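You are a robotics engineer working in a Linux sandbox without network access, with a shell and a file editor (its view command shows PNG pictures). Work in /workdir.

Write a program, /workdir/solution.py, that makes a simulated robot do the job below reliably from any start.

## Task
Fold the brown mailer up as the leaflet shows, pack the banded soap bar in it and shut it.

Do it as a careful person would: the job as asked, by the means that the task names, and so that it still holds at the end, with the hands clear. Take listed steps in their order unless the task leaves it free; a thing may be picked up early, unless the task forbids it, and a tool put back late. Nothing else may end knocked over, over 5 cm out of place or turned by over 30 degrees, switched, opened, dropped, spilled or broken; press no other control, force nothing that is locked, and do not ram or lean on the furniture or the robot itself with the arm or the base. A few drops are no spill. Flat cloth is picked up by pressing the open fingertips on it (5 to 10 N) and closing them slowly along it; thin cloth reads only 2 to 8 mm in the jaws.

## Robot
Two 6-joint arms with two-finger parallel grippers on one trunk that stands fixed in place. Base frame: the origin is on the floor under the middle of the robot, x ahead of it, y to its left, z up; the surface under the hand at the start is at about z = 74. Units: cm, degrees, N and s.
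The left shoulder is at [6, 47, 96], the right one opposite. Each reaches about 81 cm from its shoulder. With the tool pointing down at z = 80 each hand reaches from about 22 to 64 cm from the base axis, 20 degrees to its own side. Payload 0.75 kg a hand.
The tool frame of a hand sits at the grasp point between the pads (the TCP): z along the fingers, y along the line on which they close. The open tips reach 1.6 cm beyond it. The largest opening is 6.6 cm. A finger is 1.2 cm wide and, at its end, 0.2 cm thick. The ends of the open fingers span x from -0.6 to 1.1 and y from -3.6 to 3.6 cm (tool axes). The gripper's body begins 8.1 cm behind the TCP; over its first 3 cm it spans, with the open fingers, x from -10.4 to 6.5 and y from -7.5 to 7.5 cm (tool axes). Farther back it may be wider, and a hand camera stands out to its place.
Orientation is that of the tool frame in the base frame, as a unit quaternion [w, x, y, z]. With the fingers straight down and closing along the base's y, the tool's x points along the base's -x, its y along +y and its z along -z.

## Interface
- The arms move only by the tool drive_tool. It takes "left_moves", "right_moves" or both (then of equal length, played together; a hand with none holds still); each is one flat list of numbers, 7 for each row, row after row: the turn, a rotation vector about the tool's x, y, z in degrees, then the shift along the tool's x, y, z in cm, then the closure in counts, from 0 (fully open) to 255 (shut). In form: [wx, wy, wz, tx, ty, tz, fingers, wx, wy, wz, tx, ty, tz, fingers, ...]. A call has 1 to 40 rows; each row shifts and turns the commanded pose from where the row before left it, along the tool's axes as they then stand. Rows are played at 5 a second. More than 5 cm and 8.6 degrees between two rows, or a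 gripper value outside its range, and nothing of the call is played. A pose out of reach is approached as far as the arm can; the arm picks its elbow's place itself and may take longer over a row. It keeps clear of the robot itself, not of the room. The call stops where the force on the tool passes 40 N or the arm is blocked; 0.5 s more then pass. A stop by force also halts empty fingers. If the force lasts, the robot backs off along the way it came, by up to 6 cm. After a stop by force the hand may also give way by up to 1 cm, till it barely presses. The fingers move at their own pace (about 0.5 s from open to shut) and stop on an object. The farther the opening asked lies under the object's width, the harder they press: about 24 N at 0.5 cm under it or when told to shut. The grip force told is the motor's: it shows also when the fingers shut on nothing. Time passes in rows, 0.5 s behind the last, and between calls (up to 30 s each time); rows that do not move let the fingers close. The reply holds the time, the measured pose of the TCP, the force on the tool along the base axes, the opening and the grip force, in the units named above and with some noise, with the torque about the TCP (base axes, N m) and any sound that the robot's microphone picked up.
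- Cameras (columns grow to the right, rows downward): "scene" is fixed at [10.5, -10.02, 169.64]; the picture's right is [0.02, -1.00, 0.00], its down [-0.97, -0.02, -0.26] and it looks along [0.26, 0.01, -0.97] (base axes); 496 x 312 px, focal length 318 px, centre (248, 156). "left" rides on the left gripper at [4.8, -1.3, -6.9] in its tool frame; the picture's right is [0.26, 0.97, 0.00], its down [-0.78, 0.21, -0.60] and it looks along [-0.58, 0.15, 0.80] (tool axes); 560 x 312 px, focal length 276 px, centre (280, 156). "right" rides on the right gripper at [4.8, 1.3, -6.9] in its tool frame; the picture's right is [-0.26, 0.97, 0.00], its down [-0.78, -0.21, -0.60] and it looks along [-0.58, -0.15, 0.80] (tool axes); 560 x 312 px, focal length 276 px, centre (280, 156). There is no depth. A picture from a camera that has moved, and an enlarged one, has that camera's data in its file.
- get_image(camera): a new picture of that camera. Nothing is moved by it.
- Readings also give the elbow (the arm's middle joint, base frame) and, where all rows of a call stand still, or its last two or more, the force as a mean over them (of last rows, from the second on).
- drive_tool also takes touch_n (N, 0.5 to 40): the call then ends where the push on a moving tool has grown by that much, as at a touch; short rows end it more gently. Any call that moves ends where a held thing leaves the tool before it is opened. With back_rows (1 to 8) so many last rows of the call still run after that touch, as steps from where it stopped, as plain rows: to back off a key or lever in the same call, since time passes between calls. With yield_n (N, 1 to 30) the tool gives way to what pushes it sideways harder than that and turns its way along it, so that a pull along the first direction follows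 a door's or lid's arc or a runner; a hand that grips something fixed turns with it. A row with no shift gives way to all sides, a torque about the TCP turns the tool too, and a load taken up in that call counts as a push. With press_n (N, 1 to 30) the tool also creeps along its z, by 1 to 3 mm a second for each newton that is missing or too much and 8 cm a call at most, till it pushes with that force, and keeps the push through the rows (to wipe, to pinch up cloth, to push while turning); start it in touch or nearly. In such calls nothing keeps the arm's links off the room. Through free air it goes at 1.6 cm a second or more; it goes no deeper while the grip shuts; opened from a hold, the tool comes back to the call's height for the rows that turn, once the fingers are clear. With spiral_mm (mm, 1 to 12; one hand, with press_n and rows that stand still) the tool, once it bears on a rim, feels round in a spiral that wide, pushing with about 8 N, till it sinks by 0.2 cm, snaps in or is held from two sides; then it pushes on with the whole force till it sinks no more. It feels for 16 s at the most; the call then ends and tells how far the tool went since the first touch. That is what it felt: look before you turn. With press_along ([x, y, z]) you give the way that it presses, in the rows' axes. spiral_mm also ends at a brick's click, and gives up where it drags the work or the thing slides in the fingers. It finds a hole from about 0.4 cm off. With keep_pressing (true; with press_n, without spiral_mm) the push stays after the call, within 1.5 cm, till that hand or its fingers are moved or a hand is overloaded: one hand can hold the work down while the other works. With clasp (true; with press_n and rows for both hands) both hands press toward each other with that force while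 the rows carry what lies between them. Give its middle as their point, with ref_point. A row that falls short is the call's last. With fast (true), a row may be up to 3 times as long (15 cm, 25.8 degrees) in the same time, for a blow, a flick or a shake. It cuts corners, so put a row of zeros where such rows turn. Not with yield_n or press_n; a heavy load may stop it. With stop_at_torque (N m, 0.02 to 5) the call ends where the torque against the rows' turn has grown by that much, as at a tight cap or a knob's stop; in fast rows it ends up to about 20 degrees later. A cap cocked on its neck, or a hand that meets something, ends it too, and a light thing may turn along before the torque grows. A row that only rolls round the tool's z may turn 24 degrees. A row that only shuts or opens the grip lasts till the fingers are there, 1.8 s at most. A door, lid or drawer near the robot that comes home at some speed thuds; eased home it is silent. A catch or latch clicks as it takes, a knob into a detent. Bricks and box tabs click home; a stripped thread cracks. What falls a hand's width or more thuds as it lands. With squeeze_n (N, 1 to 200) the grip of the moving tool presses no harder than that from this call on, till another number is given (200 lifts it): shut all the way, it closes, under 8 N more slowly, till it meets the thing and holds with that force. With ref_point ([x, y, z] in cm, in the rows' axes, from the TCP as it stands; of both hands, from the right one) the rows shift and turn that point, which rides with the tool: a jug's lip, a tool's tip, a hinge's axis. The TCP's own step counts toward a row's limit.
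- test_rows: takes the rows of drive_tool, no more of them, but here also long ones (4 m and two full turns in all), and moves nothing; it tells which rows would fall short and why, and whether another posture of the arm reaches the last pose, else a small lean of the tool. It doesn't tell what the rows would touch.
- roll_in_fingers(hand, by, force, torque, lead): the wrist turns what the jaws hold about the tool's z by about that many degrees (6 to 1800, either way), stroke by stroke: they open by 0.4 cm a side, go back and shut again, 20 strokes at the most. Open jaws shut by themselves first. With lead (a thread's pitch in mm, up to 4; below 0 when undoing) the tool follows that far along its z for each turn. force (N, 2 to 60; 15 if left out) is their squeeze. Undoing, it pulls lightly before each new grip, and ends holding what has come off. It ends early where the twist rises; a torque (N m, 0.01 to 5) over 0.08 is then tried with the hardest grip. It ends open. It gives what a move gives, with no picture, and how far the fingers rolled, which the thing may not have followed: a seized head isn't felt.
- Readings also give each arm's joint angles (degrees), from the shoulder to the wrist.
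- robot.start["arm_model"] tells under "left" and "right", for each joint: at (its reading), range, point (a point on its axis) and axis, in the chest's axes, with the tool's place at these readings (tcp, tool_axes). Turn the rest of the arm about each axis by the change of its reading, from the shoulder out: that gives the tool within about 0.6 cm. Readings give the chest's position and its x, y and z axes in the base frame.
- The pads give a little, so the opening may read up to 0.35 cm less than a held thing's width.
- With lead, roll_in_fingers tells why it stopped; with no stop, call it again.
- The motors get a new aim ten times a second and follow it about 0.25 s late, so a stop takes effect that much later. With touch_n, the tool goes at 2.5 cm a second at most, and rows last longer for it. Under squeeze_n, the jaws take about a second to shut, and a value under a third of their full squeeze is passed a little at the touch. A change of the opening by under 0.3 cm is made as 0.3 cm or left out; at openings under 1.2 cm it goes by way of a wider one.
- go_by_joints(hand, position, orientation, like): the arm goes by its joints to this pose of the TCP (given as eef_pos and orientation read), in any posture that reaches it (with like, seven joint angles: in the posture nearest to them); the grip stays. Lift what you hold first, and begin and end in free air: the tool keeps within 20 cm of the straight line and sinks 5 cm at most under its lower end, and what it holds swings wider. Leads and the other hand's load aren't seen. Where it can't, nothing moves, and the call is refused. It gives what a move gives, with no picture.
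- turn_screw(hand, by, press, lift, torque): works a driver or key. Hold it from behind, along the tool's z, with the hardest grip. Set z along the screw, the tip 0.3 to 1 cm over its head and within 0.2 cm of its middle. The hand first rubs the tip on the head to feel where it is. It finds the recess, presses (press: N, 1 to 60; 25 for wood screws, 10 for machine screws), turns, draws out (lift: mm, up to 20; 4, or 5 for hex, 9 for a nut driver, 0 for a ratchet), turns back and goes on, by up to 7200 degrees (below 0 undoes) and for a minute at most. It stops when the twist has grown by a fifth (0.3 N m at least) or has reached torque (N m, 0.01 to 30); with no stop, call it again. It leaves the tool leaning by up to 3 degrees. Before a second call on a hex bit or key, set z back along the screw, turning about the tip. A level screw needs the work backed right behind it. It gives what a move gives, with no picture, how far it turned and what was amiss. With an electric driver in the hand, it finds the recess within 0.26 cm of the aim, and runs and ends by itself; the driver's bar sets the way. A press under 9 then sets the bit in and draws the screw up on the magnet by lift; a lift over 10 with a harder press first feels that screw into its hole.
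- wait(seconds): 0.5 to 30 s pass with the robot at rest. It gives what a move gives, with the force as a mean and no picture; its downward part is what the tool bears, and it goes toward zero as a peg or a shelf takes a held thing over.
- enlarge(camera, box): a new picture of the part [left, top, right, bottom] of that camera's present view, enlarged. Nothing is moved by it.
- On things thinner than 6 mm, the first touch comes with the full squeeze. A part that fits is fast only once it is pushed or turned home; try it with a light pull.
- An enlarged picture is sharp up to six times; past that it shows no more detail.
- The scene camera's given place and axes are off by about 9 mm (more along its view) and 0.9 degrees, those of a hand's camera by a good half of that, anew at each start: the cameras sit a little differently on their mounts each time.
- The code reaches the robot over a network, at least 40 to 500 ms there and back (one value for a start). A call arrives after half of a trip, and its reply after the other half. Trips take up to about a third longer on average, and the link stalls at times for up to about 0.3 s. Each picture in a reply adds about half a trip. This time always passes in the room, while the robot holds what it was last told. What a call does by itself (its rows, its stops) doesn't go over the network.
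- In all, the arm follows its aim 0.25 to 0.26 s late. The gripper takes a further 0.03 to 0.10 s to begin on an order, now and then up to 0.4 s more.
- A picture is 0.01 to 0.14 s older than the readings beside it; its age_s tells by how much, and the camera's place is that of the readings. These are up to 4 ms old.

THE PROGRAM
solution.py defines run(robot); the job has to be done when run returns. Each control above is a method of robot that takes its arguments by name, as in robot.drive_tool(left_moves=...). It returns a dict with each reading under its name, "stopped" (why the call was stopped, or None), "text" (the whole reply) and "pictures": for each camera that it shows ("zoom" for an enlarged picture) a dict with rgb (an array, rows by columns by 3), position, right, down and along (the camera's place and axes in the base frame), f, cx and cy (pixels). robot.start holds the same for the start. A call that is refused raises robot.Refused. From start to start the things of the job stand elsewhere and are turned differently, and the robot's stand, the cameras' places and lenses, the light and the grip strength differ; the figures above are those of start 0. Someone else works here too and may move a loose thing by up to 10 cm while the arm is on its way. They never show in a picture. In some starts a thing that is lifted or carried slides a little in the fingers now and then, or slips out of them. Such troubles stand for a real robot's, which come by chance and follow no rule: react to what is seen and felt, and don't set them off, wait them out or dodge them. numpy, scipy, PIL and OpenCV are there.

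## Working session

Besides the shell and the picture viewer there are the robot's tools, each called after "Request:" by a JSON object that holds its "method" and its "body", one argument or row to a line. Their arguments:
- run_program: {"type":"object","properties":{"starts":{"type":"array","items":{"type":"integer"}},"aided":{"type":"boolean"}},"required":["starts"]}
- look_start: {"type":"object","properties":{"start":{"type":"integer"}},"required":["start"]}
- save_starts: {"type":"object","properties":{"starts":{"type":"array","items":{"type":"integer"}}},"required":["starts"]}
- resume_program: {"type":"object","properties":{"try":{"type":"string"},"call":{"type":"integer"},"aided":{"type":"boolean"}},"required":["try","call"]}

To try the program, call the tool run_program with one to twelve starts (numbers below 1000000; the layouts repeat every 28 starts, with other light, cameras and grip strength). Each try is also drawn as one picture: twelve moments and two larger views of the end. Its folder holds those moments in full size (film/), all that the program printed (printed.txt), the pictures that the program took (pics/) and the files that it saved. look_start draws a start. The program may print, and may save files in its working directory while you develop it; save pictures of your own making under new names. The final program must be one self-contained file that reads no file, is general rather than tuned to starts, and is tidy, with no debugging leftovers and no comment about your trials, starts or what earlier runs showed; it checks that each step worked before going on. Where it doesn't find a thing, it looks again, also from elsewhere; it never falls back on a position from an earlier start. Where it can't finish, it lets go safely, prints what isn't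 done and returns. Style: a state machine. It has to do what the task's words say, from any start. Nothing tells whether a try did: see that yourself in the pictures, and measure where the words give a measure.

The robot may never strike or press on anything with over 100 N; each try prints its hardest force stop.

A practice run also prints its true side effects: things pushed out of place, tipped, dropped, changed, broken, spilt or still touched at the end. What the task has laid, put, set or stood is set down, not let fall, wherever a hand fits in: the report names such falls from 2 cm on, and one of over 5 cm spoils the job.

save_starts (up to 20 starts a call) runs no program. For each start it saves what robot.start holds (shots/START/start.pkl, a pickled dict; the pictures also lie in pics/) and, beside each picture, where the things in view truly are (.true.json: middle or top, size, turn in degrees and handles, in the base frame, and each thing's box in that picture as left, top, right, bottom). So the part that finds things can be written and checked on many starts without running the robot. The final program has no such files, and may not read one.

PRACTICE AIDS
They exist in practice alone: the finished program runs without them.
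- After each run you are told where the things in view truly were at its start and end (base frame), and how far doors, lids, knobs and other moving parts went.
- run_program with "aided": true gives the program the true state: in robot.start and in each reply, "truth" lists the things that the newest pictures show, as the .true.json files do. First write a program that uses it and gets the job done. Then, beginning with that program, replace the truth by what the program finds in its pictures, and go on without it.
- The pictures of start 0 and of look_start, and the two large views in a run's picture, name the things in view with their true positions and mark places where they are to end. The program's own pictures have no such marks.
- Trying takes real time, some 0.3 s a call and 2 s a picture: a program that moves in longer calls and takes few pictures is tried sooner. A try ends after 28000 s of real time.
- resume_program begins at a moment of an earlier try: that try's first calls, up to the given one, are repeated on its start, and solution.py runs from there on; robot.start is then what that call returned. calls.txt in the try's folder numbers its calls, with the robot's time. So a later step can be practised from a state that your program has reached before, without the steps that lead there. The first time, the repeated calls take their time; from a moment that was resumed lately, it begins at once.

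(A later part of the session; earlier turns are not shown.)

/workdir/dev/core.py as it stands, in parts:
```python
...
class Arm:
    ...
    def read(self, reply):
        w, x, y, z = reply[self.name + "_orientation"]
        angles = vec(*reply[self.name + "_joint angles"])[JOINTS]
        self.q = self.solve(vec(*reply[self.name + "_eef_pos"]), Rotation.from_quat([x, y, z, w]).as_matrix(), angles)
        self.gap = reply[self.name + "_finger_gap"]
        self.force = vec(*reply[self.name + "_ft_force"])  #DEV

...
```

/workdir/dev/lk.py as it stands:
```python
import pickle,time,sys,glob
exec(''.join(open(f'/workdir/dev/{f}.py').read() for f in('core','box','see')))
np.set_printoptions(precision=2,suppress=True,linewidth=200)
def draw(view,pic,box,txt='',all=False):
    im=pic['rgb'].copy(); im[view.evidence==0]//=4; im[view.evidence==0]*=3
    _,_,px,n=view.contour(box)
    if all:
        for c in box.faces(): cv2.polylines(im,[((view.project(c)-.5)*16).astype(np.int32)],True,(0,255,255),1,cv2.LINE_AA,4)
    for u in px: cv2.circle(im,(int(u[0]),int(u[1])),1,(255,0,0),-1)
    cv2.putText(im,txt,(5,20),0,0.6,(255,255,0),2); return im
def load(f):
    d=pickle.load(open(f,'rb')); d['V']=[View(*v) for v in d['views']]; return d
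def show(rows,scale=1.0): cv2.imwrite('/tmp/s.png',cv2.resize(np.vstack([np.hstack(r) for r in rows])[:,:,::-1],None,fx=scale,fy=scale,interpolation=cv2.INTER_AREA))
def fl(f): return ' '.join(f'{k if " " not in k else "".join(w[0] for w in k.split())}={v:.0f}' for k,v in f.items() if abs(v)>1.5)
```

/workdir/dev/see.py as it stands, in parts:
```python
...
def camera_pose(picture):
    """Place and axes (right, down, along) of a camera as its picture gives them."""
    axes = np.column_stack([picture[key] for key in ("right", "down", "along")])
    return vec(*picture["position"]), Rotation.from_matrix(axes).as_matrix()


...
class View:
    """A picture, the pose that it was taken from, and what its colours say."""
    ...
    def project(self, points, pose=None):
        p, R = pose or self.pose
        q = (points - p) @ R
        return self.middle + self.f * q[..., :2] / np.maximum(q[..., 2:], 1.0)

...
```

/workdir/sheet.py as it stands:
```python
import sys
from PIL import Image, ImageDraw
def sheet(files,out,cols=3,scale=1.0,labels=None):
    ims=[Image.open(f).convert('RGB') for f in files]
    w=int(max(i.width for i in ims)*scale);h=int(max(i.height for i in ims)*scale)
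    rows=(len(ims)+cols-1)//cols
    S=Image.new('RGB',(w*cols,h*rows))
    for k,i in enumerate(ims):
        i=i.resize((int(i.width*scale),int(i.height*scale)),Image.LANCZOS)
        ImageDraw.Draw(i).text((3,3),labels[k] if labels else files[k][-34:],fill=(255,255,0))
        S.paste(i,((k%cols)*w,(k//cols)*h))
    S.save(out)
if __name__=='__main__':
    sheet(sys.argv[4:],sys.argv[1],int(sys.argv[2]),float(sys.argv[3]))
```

View /tmp/s.png

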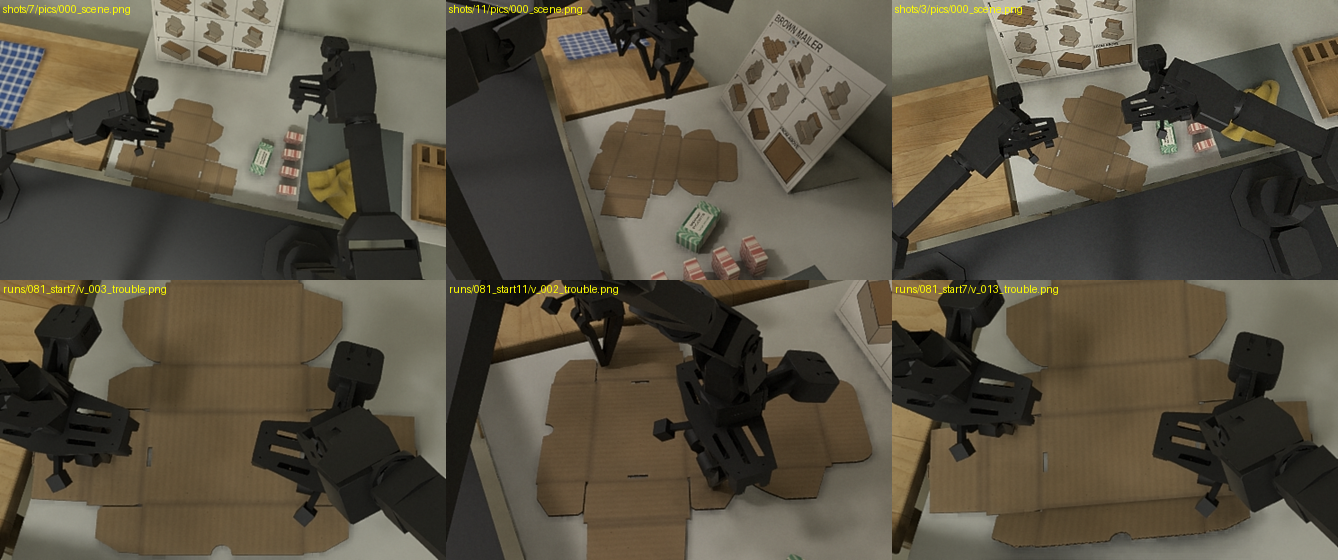

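```bash
cd /workdir && cut -c1-190 runs/081_start1/out.txt | sed -n '7,36p' | grep -v "!!"; echo; cut -c1-190 runs/081_start9/out.txt | sed -n '7,72p' | grep -v "confirm\|!!"; awk '$2>265 && $2<290' runs/081_start9/calls.txt | tr '\n' ';'
```

```text
== 1 lift the front wall 
   confirm [0.01 0.12 0.02] 0.82
[2] look 137s [36.1  1.5  4.7] fit 0.99  | off [ 0.  -0.  -0.3]  
   confirm [-0.04  0.11  0.  ] 0.85
[3] look 170s [35.4  0.8  8.8] fit 0.98  | off [ 0.1 -0.  -0.2]  
   confirm [-0.06  0.06  0.01] 0.9
  .4 pried r miss [ 0.3 -0.3 -0.5] F [-12  -2  -6] gap 5.18 | [0.2 0.2 2.2]  front=13
  .5 pried r miss [ 0.6 -0.3 -0.1] F [-13  -8   0] gap 5.15 | [0.4 0.2 2.2]  front=37
TROUBLE lift the front wall a pose was out of reach
  .6 trouble  | [0.5 0.2 3.2]  front=57
[7] look 255s [37.8  2.1 21.4] fit 0.94 front=26 | off [ 0.1 -0.1 -0.6]  
== 2 fold the front wall up 
   confirm [-0.07  0.06  0.13] 0.73
[8] look 292s [36.1  0.9 12. ] fit 0.99 front=26 | off [ 0.1 -0.1 -1. ]  
   confirm [-0.03  0.07  0.04] 0.97
  .9 swept r miss [-0.6 -0.3 -0.2] F [-13 -13   5] gap 2.64 | [0.  0.2 2. ]  front=138 Lfe=-7 Rfe=-7
[10] look 336s [36.2  1.1 13.2] fit 0.97 front=80 | off [ 0.1 -0.  -0.8]  
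== 3 raise the back wall 
   confirm [-0.06  0.14 -0.14] 0.92
  .11 half l miss [-0.   0.1  0. ] F [-1  1 -1] gap 6.6 | [ 0.  -0.4 -0.2]  back=26 front=79
  .12 143 l miss [0.  0.1 0. ] F [ 2  0 -1] gap 6.57 | [-0.1 -0.4 -0.2]  back=138 front=79 lid=16 Rbe=-4 Rw=-6 tuck=3
[13] look 429s [36.2  0.4 11.8] fit 0.89 back=77 front=79 lid=6 | off [ 0.1 -0.  -0.2]  
== 4 crease the back wall 
   confirm [0.02 0.07 0.01] 0.9
  .14 pressed l miss [-2.  -1.7  1.7] F [-10   9  21] gap 0.0 | [0.1 0.1 0.2]  back=155 front=54 Lbe=-54 lid=9 Rbe=-54 Rw=-5
[15] look 483s [36.1  0.2 12.6] fit 0.85 back=93 front=63 Lbe=-27 lid=8 Rbe=-25 | off [ 0.1 -0.1 -0.4]  
== 5 fold the left ears in 
   confirm [ 4.48  1.55 -6.66] 0.5
TROUBLE fold the left ears in the mailer has been moved

== 1 lift the front wall 
[2] look 134s [35.4  1.1 11. ] fit 0.99  | off [0.1 0.1 0.2]  
  .3 pried r miss [ 0.  -0.1 -0.5] F [-10   4  -4] gap 5.22 | [-0.  -0.3 -0.2]  front=15
  .4 pried r miss [ 0.  -0.  -0.2] F [-9  6  3] gap 5.25 | [-0.1 -0.2 -0.2]  front=38
  .5 pried r miss [ 2.  -0.7 -0.1] F [-3  1 -4] gap 5.1 | [-0.1 -0.2 -0.2]  front=71
[6] look 206s [35.4  1.  11.2] fit 0.99 front=35 | off [0.1 0.1 0.3]  
== 2 fold the front wall up 
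  .7 swept r miss [-0.5 -0.2 -0.1] F [-13 -12   3] gap 2.58 | [-0.  -0.1  0.7]  front=138 Lfe=-6 Rfe=-6
[8] look 249s [35.4  1.1 11.8] fit 0.98 front=79 | off [ 0.1  0.1 -0. ]  
== 3 raise the back wall 
TROUBLE raise the back wall stopped in row 5 (left hand): the force on the tool passed its limit at 40 N (the readings are from after the stop); the commanded pose is now the measured one
  .9 trouble  | [ 0.1 -0.4 -1. ] TILT 10 front=88
[10] look 304s [35.5  0.8 11.8] fit 0.99 front=79 | off [ 0.1  0.  -0.1]  
== 3 raise the back wall (try 1)
TROUBLE raise the back wall stopped in row 3 (left hand): the force on the tool passed its limit at 40 N (the readings are from after the stop); the commanded pose is now the measured one
  .11 trouble  | [ 0.1 -0.5 -0.9] TILT 10 front=89
[12] look 349s [35.6  0.4 11.9] fit 0.99 front=79 | off [0.1 0.  0.1]  
== 3 raise the back wall (try 2)
TROUBLE raise the back wall stopped in row 5 (left hand): the force on the tool passed its limit at 40 N (the readings are from after the stop); the commanded pose is now the measured one
  .13 trouble  | [ 0.1 -0.4 -0.1] TILT 10 front=88
[14] look 399s [35.7  0.2 12.1] fit 0.99 front=79 | off [0.1 0.  0.3]  
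== 3 raise the back wall (try 3)
  .15 half l miss [ 0.  -0.1 -0. ] F [-1  0  2] gap 6.6 | [-0.1 -0.2 -1.3]  back=25 front=79
  .16 143 l miss [-0.2  0.1 -0.1] F [-2  5  3] gap 6.6 | [-0.1 -0.2 -1.3]  back=138 front=79 lid=16 Rbe=-4
[17] look 495s [35.6 -0.2 11.1] fit 0.98 back=78 front=79 lid=5 | off [0.  0.  0.2]  
== 4 crease the back wall 
  .18 pressed l miss [-1.6 -1.4  1.4] F [-6  5 18] gap 0.0 | [-0.   0.1 -0.2]  back=154 front=67 Lbe=-51 lid=4 Rbe=-51
[19] look 548s [35.3 -0.4 12.8] fit 0.94 back=93 front=67 Lbe=-26 lid=5 Rbe=-25 | off [ 0.1 -0.   0.9]  
== 5 fold the left ears in 
  .20 left back ear l miss [ 0.2 -0.   0.1] F [ 1  0 -2] gap 0.0 | [0.  0.  0.1]  back=84 front=67 Lbe=140 lid=5 Rbe=-25
  .21 left front ear l miss [-0.2 -0.4  0.3] F [ 6 -6 -1] gap 0.0 | [-0.1 -0.2 -0.9]  back=84 front=69 Lbe=81 Lfe=148 lid=5 Rbe=-25
[22] look 638s [35.2 -0.7 12.7] fit 0.97 back=83 front=69 Lbe=86 Lfe=88 lid=6 Rbe=-26 | off [ 0.1 -0.   0.9]  Lbe+5
== 6 fold the right ears in 
[23] look 671s [35.5  0.8  9.5] fit 0.98 back=83 front=79 Lbe=86 Lfe=84 lid=5 Rbe=-26 | off [ 0.1 -0.   0.7]  
  .24 right back ear r miss [-2.2  1.2 -0.7] F [ 2  2 -1] gap 0.0 | [-0.2  0.  -0.7]  back=83 front=79 Lbe=81 Lfe=86 lid=4 Rbe=127
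  .25 right front ear r miss [-0.8  0.2 -0. ] F [ 4  2 -3] gap 0.0 | [-0.2  0.1 -0.7]  back=80 front=69 Lbe=81 Lfe=86 lid=4 Rbe=62 Rfe=145
[26] look 752s [35.3  1.   9.2] fit 0.98 back=80 front=69 Lbe=85 Lfe=82 lid=4 Rbe=68 Rfe=85 | off [ 0.  -0.   0.4]  
== 7 raise the left wall 
  .27 under l miss [-0.1 -0.  -0. ] F [ 2  1 -2] gap 6.6 r miss [-0.1 -0.1 -0.2] F [-1  0 -3] gap 0.17 | [-0.2 -0.3 -0.4] TILT 12 back=81 front=80 Lbe=81 Lfe=86 lid=4 Rbe=62 Rfe=83 Ro=5
  .28 raised l miss [-0.  -0.  -0.1] F [ 0  1 -2] gap 6.6 | [-0.   0.  -0.4]  back=81 front=87 Lbe=90 Lfe=90 Li=12 Lo=90 Lt=22 lid=4 Rbe=62 Rfe=83
[29] look 809s [35.3  1.1 10.1] fit 0.95 back=81 front=79 Lbe=91 Lfe=77 Li=14 Lo=42 Lt=10 lid=4 Rbe=67 Rfe=87 | off [ 0.1 -0.   0.3]  Lfe-9 Lbe+10 Lo-7 Li+12
== 8 roll the left wall in 
  .30 squeezed l miss [-0.1 -0.8  0.8] F [-1  0  2] gap 1.98 | [ 0.  -0.3  0.7]  back=66 front=87 Lbe=89 Lfe=89 Li=112 Lo=89 Lt=43 Lw=47 lid=4 Rbe=62 Rfe=83
  .31 lifted l miss [-0.1 -0.7  0.7] F [-1  0  4] gap 1.85 | [ 0.1 -0.3  0.7]  back=67 front=87 Lbe=89 Lfe=89 Li=115 Lo=90 Lt=43 Lw=47 lid=4 Rbe=62 Rfe=83
  .32 latched l miss [ 0.  -0.1  0.4] F [-6  9  2] gap 1.98 | [ 0.2 -0.4 -0.3] TILT 3 back=67 front=90 Lbe=89 Lfe=89 Li=112 Lo=89 Lt=42 Lw=47 lid=4 Rbe=62 Rfe=83
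  .33 squeezed l miss [-0.1 -0.7  0.5] F [  5 -10   0] gap 1.9 | [ 0.  -0.3  0.7]  back=68 front=87 Lbe=89 Lfe=89 Li=116 Lo=90 Lt=43 Lw=47 lid=4 Rbe=62 Rfe=83
  .34 lifted l miss [-0.1 -0.7  0.5] F [-2  0  1] gap 1.88 | [ 0.  -0.3  0.7]  back=68 front=87 Lbe=89 Lfe=89 Li=115 Lo=90 Lt=44 Lw=47 lid=4 Rbe=62 Rfe=83
  .35 latched l miss [-0.1 -0.   0.1] F [-4  7 -4] gap 2.15 | [ 0.1 -0.3  0.7] TILT 1 back=68 front=89 Lbe=89 Lfe=89 Li=112 Lo=89 Lt=42 Lw=47 lid=4 Rbe=62 Rfe=83
  .36 squeezed l miss [-0.  -0.8  0.7] F [  5 -10   1] gap 2.12 | [ 0.1 -0.3  0.7]  back=68 front=87 Lbe=89 Lfe=89 Li=113 Lo=89 Lt=40 Lw=47 lid=4 Rbe=62 Rfe=83
  .37 lifted l miss [-0.  -0.8  0.7] F [  5 -12   3] gap 2.15 | [ 0.1 -0.3  0.7]  back=69 front=87 Lbe=89 Lfe=89 Li=113 Lo=89 Lt=40 Lw=47 lid=4 Rbe=62 Rfe=83
142 265.6 s drive_tool;143 269.4 s drive_tool;144 271.7 s drive_tool;145 273.0 s drive_tool;146 274.3 s drive_tool;147 275.6 s drive_tool;148 277.1 s drive_tool;149 278.4 s drive_tool;150 279.7 s drive_tool;151 279.9 s get_image;152 280.2 s get_image;153 280.5 s enlarge;154 282.9 s drive_tool;155 286.2 s drive_tool;156 287.7 s drive_tool;157 287.9 s enlarge;158 289.8 s drive_tool;
```

```bash
cd /workdir && python3 sheet.py /tmp/s.png 3 0.9 runs/081_start1/v_00[7]* runs/081_start1/v_014* runs/081_start1/v_016* runs/081_start9/v_009* runs/081_start9/v_011* runs/081_start9/v_013*
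```

```text
Traceback (most recent call last):
  File "/workdir/sheet.py", line 14, in <module>
    sheet(sys.argv[4:],sys.argv[1],int(sys.argv[2]),float(sys.argv[3]))
    ~~~~~^^^^^^^^^^^^^^^^^^^^^^^^^^^^^^^^^^^^^^^^^^^^^^^^^^^^^^^^^^^^^^
  File "/workdir/sheet.py", line 4, in sheet
    ims=[Image.open(f).convert('RGB') for f in files]
         ~~~~~~~~~~^^^
FileNotFoundError: [Errno 2] No such file or directory: 'runs/081_start1/v_00[7]*'
```

View /tmp/s.png

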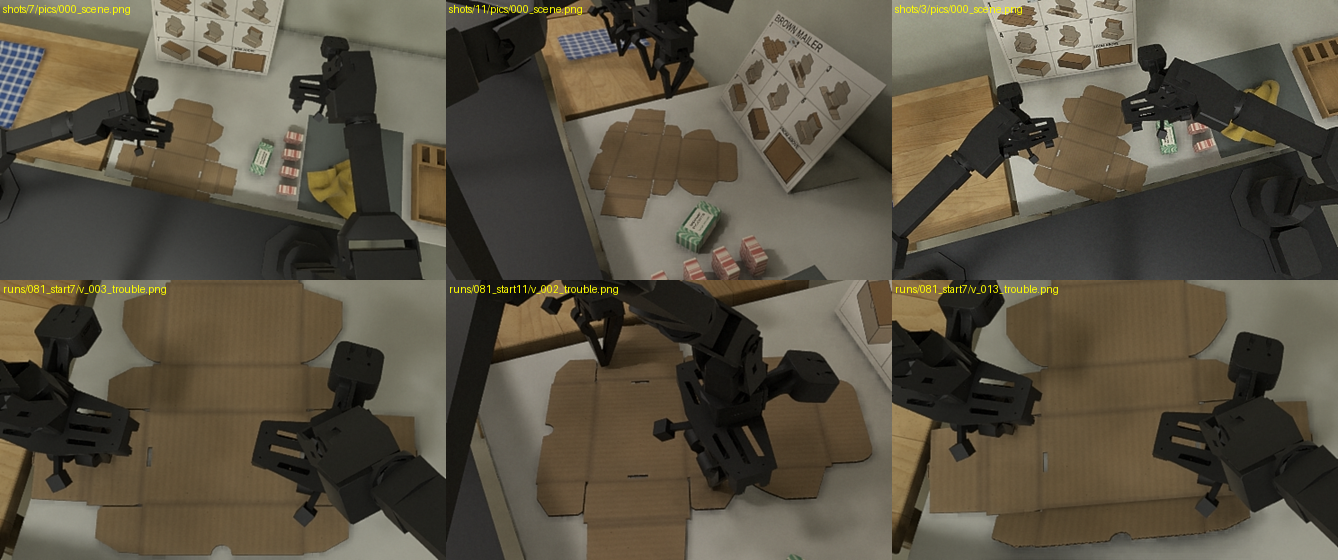

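```bash
cd /workdir && python3 sheet.py /tmp/s.png 3 0.9 runs/081_start1/v_006* runs/081_start1/v_014* runs/081_start1/v_016* runs/081_start9/v_009* runs/081_start9/v_024* runs/081_start9/v_030*; cut -c1-200 runs/081_start13/out.txt | sed -n '7,200p' | grep -v "confirm\|!!\|gap 5.0\|^==" | head -58
```

```text
[2] look 139s [35.8  1.6 11.5] fit 0.97  | off [-0.   0.1  0.1]  
  .3 pried r miss [-0.2 -0.1 -0.7] F [-9  6 -6] gap 5.11 | [-0.2 -0.2 -0.1]  front=11
  .4 pried r miss [-0.5 -0.2 -0.5] F [-11   2   2] gap 5.11 | [-0.3 -0.1 -0.1]  front=32
[6] look 206s [35.6  1.6 11.7] fit 0.97 front=33 | off [-0.   0.1 -0.7]  
  .7 swept r miss [-0.5 -0.3 -0.1] F [-9 -8  7] gap 2.66 | [ 0.1 -0.3  0.7]  front=139 Lfe=-8 Rfe=-8
[8] look 244s [35.6  1.6 12. ] fit 0.97 front=80 | off [ 0.   0.1 -0.5]  
  .9 half l miss [-0.   0.1 -0. ] F [-4  2 -1] gap 6.59 | [-0.2 -0.4 -0.5]  back=26 front=80
  .10 143 l miss [ 0.1  0.3 -0.1] F [ 2  0 -3] gap 6.59 | [-0.2 -0.4 -0.5]  back=138 front=80 lid=16 Rbe=-4
[11] look 331s [35.3  1.1 11.2] fit 0.91 back=81 front=80 | off [-0.1  0.1 -0.3]  
  .12 pressed l miss [-1.2 -1.2  1.5] F [-3  4 16] gap 0.0 | [ 0.1 -0.   0.3]  back=151 front=75 Lbe=-40 lid=6 Rbe=-40
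[13] look 383s [34.9  0.9 12.3] fit 0.96 back=90 front=75 Lbe=-19 lid=5 Rbe=-19 | off [-0.1  0.1 -0.2]  
  .14 left back ear l miss [ 0.1 -0.1  0.3] F [ 0  0 -2] gap 0.0 | [-0.   0.   0.2]  back=81 front=75 Lbe=140 lid=5 Rbe=-19
  .15 left front ear l miss [-0.3 -0.3  0.1] F [ 1  1 -2] gap 0.0 | [-0.   0.   0.2]  back=81 front=73 Lbe=80 Lfe=149 lid=5 Rbe=-19
[16] look 471s [34.7  0.7 12.4] fit 0.97 back=81 front=74 Lbe=85 Lfe=79 lid=5 Rbe=-19 | off [-0.1  0.  -0.1]  Lfe-7
  .17 right back ear r miss [-2.2  1.1 -0.8] F [ 4  4 -4] gap 0.0 | [-0.  -0.   0.1]  back=87 front=73 Lbe=80 Lfe=86 lid=3 Rbe=133
  .18 right front ear r miss [-0.7  0.4  0.1] F [1 1 0] gap 0.0 | [0.1 0.1 1.1]  back=83 front=71 Lbe=80 Lfe=86 lid=3 Rbe=71 Rfe=153
[19] look 552s [34.6  1.  12.8] fit 0.98 back=83 front=71 Lbe=84 Lfe=77 lid=3 Rbe=73 Rfe=94 | off [-0.1 -0.  -0.7]  Lfe-9 Rfe+6
  .20 under l miss [-0.1 -0.  -0.1] F [ 3 -1 -4] gap 6.59 r miss [-0.   0.1 -0. ] F [3 2 0] gap 0.18 | [-0.1  0.  -0.3] TILT 13 back=82 front=80 Lbe=80 Lfe=86 lid=3 Rbe=71 Rfe=88 Ro=5
  .21 raised l miss [0.4 0.2 0.1] F [-5  7 -1] gap 6.59 | [0.1 0.  0.7]  back=82 front=88 Lbe=90 Lfe=90 Li=13 Lo=90 Lt=18 lid=3 Rbe=71 Rfe=88
[22] look 611s [34.7  1.1 13. ] fit 0.89 back=82 front=80 Lbe=86 Lfe=72 Li=16 Lo=38 Lt=11 lid=3 Rbe=72 Rfe=95 | off [-0.1  0.  -0.5]  Lfe-14 Lbe+6 Lo-10 Li+14 Rfe+6
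  .23 squeezed l miss [0.2 0.1 0.1] F [ 3 -2  2] gap 0.86 | [-0.  -0.1  1.5]  back=90 front=88 Lbe=90 Lfe=90 Li=110 Lo=90 Lt=70 lid=5 Rbe=71 Rfe=88
  .24 latched l miss [0.1 0.  0.1] F [0 0 1] gap 0.86 | [ 0.1 -0.1  0.5] TILT 1 back=90 front=89 lid=5 Rbe=71 Rfe=88
[25] look 684s [ 35.1   2.1 -12.2] fit 0.92 back=89 front=107 lid=5 Rbe=72 Rfe=96 | off [-0.1  0.1  0.3]  Rfe+8
  .26 under r miss [-0.  -0.  -0.1] F [-3 -1 -3] gap 6.59 l miss [-0.2 -0.1 -0.1] F [ 2 -2 -3] gap 0.18 | [-0.1  0.2 -0.3] TILT 13 back=90 front=89 lid=5 Rbe=71 Rfe=88
  .27 raised r miss [ 0.2 -0.1  0.2] F [-6 -6  0] gap 6.59 | [-0.   0.2  0.7] TILT 1 front=89 lid=5 Rbe=90 Ri=12 Ro=90 Rt=15
[28] look 737s [ 34.8   2.1 -12.9] fit 0.90 back=87 front=110 lid=6 Rbe=74 Rfe=96 Ro=50 | off [-0.1  0.1 -0.4]  Rfe+8 Rbe-10
  .29 squeezed r miss [0.2 0.2 0.3] F [2 4 1] gap 0.83 | [-0.3  0.2 -1.6]  back=89 front=89 Rbe=90 Rfe=90 Ri=111 Ro=90 Rt=69
  .30 latched r miss [ 0.  -0.   0.2] F [-3 -6  0] gap 0.83 | [-0.2  0.2 -1.6] TILT 1 back=89 front=89
[31] look 792s [ 34.4   2.4 -13.8] fit 0.95 back=88 front=89 lid=5 | off [-0.1  0.1 -0.3]  
  .32 opened r miss [-0.3  0.5  0.2] F [-6 -6  3] gap 0.0 | [-0.1  0.2 -0.5]  back=86 front=89 lid=-76 Rbe=89 Rfe=89 Ri=98
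[33] look 843s [32.1 -1.9 -0.8] fit 0.96 back=88 front=88 lid=-42 | off [-0.1  0.1 -0.2]  
   soap Soap(centre=array([ 32.02, -28.13,  74.  ]), yaw=6.986578006362535, size=array([10.5,  5.1,  3. ]), miss=0.034542043178843046) (array([  31.95,  -28.14, -172.52]), 75.5, 0)
[35] look 895s [32.  -1.9 -1. ] fit 0.96 back=88 front=88 lid=-42 | off [-0.1  0.1 -0.4]  
  .36 twisted r miss [ 0.1 -0.1  0.2] F [ 1 -1 -1] gap 0.18 | [ 0.1 -0.1  0.4]  back=89 lid=-43 tuck=118
[37] look 955s [32.1 -1.8 -1.4] fit 0.97 back=89 front=88 lid=-43 tuck=67 | off [-0.1  0.1  0.2]  
  .38 twisted l miss [ 0.1 -0.1  0.2] F [-7 10 -3] gap 0.18 | [ 0.3 -0.2  0.8] TILT 1 back=90 Lw=98 lid=-44 tuck=66
  .39 twisted r miss [0.1 0.1 0.2] F [2 4 1] gap 0.18 | [ 0.4  0.2 -1.2]  back=90 Lw=55 lid=-44 Rw=98 tuck=66
[40] look 1012s [32.3 -1.8 -1.8] fit 0.98 back=89 front=88 Lw=58 lid=-43 Rw=55 tuck=67 | off [-0.   0.1 -0.3]  
  .41 crimped r miss [ 0.2 -0.4 -0.2] F [-6 -3 -1] gap 0.86 | [0.7 0.2 0.3]  back=90 Lw=58 lid=-43 Rw=163 tuck=66
[42] look 1058s [32.7 -1.6 -1.4] fit 0.97 back=89 front=88 Lw=59 lid=-42 Rw=96 tuck=66 | off [-0.   0.1  0.1]  
  .43 crimped l miss [ 0.3  0.3 -0.2] F [ 3 -1 -3] gap 1.12 | [ 0.6 -0.4 -0.1]  back=90 Lw=163 lid=-43 Rw=96 tuck=66
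[44] look 1105s [33.1 -1.8 -2.1] fit 0.98 back=89 front=88 Lw=95 lid=-43 Rw=95 tuck=66 | off [-0.   0.1 -0.6]  
  .45 lowered r miss [ 0.5 -0.   0.3] F [4 2 2] gap 0.0 | [-0.2 -0.2 -0.4]  Lbe=89 Lfe=89 Li=85 Lo=90 Lt=94 Lw=93 lid=53 Rw=94 tuck=66
[46] look 1145s [32.9 -1.9 -3. ] fit 0.97 back=91 front=88 Lw=95 lid=20 Rw=93 tuck=66 | off [-0.   0.1 -0.5]  Lt-13 Li+14
  .47 tucked r miss [-0.   0.1  0.1] F [-2 -2  0] gap 3.46 | [0.1 0.  0.5]  back=90 front=90 Lbe=89 Lfe=89 Li=84 Lo=90 Lt=95 Lw=93 lid=58 Rw=94 tuck=115
  .48 74 r miss [ 0.1 -0.3 -0.3] F [-2 -4  1] gap 6.59 | [0.1 0.  0.5]  front=90 Lbe=90 Lfe=89 Li=85 Lo=90 Lt=95 Lw=93 lid=78 Rw=94 tuck=99
  .49 pressed r miss [ 0.  -0.2  0.1] F [ 0 -1 12] gap 6.55 | [-0.1  0.   0.5]  back=91 front=89 Lfe=89 Li=85 Lo=90 Lt=95 Lw=93 lid=91 Rw=94 tuck=88
[50] look 1204s [32.8 -1.8 -2.7] fit 0.98 back=91 front=88 Lw=95 lid=83 Rw=93 tuck=91 | off [-0.   0.  -0.2]  lid-8 Lt-14 Li+14
  .51 tucked r miss [ 1.  -0.5  0.1] F [ 0  1 -2] gap 3.49 | [ 0.  -0.   0.2]  back=91 front=89 Lbe=89 Lfe=89 Li=84 Lo=90 Lt=95 Lw=93 lid=91 Rw=94 tuck=88
  .52 74 r miss [-0.4 -0.2 -0.3] F [ 0 -2  0] gap 6.59 | [ 0.  -0.   0.2]  front=89 Lbe=89 Lfe=89 Li=85 Lo=90 Lt=94 Lw=93 lid=91 Rw=94 tuck=88
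  .53 pressed r miss [-0.2 -0.2  0.1] F [ 4  7 14] gap 6.55 | [0.1 0.1 0.2]  front=89 Lbe=89 Lfe=89 Li=85 Lo=90 Lt=94 Lw=93 lid=92 Rw=94 tuck=88
[54] look 1263s [32.9 -1.7 -2.7] fit 0.99 back=91 front=88 Lw=94 lid=84 Rw=92 tuck=91 | off [-0.1  0.  -0.2]  lid-8 Lt-14 Li+14
  .55 tucked r miss [ 1.1 -0.6 -0. ] F [3 6 0] gap 3.49 | [ 0.1 -0.   0.2]  back=91 front=89 Lbe=90 Lfe=89 Li=84 Lo=90 Lt=95 Lw=93 lid=91 Rw=94 tuck=88
  .56 74 r miss [-0.4 -0.2 -0.3] F [-1 -2  0] gap 6.59 | [ 0.1 -0.   0.2]  front=89 Lbe=89 Lfe=89 Li=85 Lo=90 Lt=94 Lw=93 lid=91 Rw=94 tuck=88
  .57 pressed r miss [-0.2 -0.1  0.1] F [-3 -3 12] gap 6.55 | [0.2 0.1 0.2]  front=89 Lbe=89 Lfe=89 Li=85 Lo=90 Lt=94 Lw=93 lid=92 Rw=94 tuck=88
[58] look 1319s [33.  -1.6 -2.7] fit 0.98 back=91 front=89 Lw=94 lid=83 Rw=92 tuck=91 | off [-0.1  0.  -0.2]  lid-8 Lt-14 Li+14
  .59 tucked r miss [ 1.1 -0.8 -0.2] F [ 1 -3 -1] gap 3.49 | [ 0.1 -0.   0.2]  back=91 front=89 Lbe=90 Lfe=90 Li=85 Lo=90 Lt=94 Lw=93 lid=91 Rw=94 tuck=88
  .60 74 r miss [-0.5 -0.1 -0.4] F [ 0  0 -1] gap 6.59 | [ 0.1 -0.   0.2]  front=89 Lbe=89 Lfe=89 Li=85 Lo=90 Lt=94 Lw=93 lid=91 Rw=94 tuck=88
```

View /tmp/s.png

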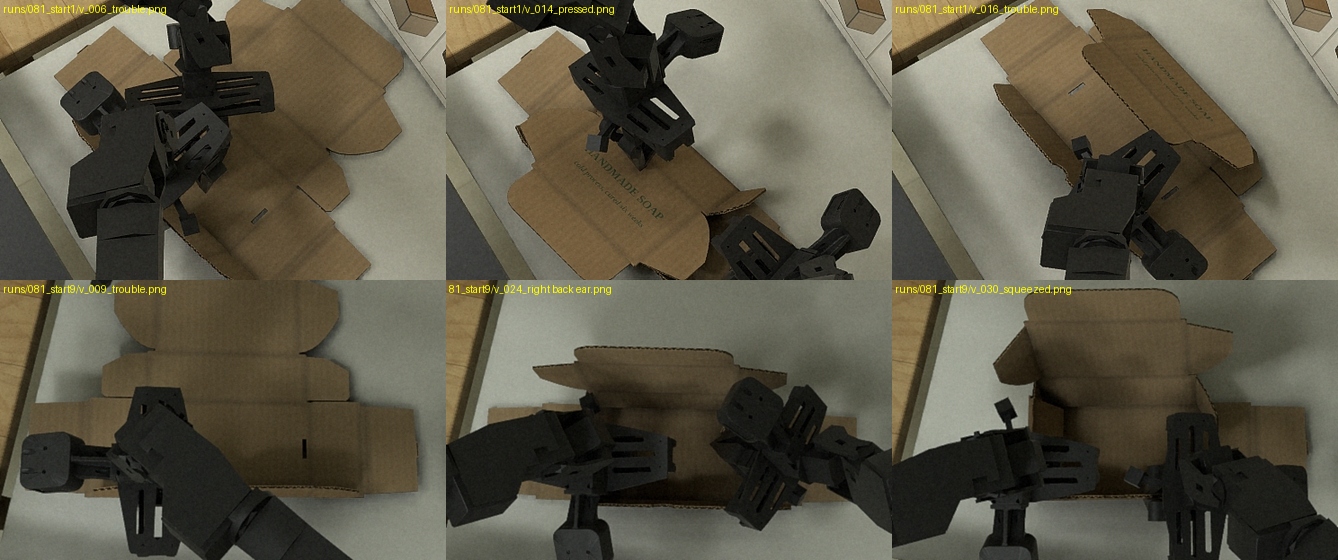

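```bash
cd /workdir && cat > /tmp/top.py <<'EOF'
exec(open('/workdir/dev/lk.py').read())
ims=[]
for n in range(14):
    st=pickle.load(open(f'/workdir/shots/{n}/start.pkl','rb')); pic=st['pictures']['scene']; v=View(pic,camera_pose(pic))
    sc=2.6; xs=np.arange(90,10,-1/sc); ys=np.arange(40,-50,-1/sc)
    P=np.dstack([*np.meshgrid(xs,ys,indexing='ij'),np.full((len(xs),len(ys)),74.)]); px=v.project(P).astype(np.float32)
    im=cv2.remap(pic['rgb'],px[...,0]-.5,px[...,1]-.5,cv2.INTER_LINEAR)
    for x in(60,70): cv2.line(im,(0,int((90-x)*sc)),(999,int((90-x)*sc)),(255,0,0),1)
    for y in(20,0): cv2.line(im,(int((40-y)*sc),0),(int((40-y)*sc),999),(0,0,255),1)
    cv2.putText(im,str(n),(5,20),0,.6,(255,255,0),2); ims.append(im)
ims.append(ims[0]*0)
show([ims[:5],ims[5:10],ims[10:]],1.15)
EOF
python3 /tmp/top.py
```

```text
(no output)
```

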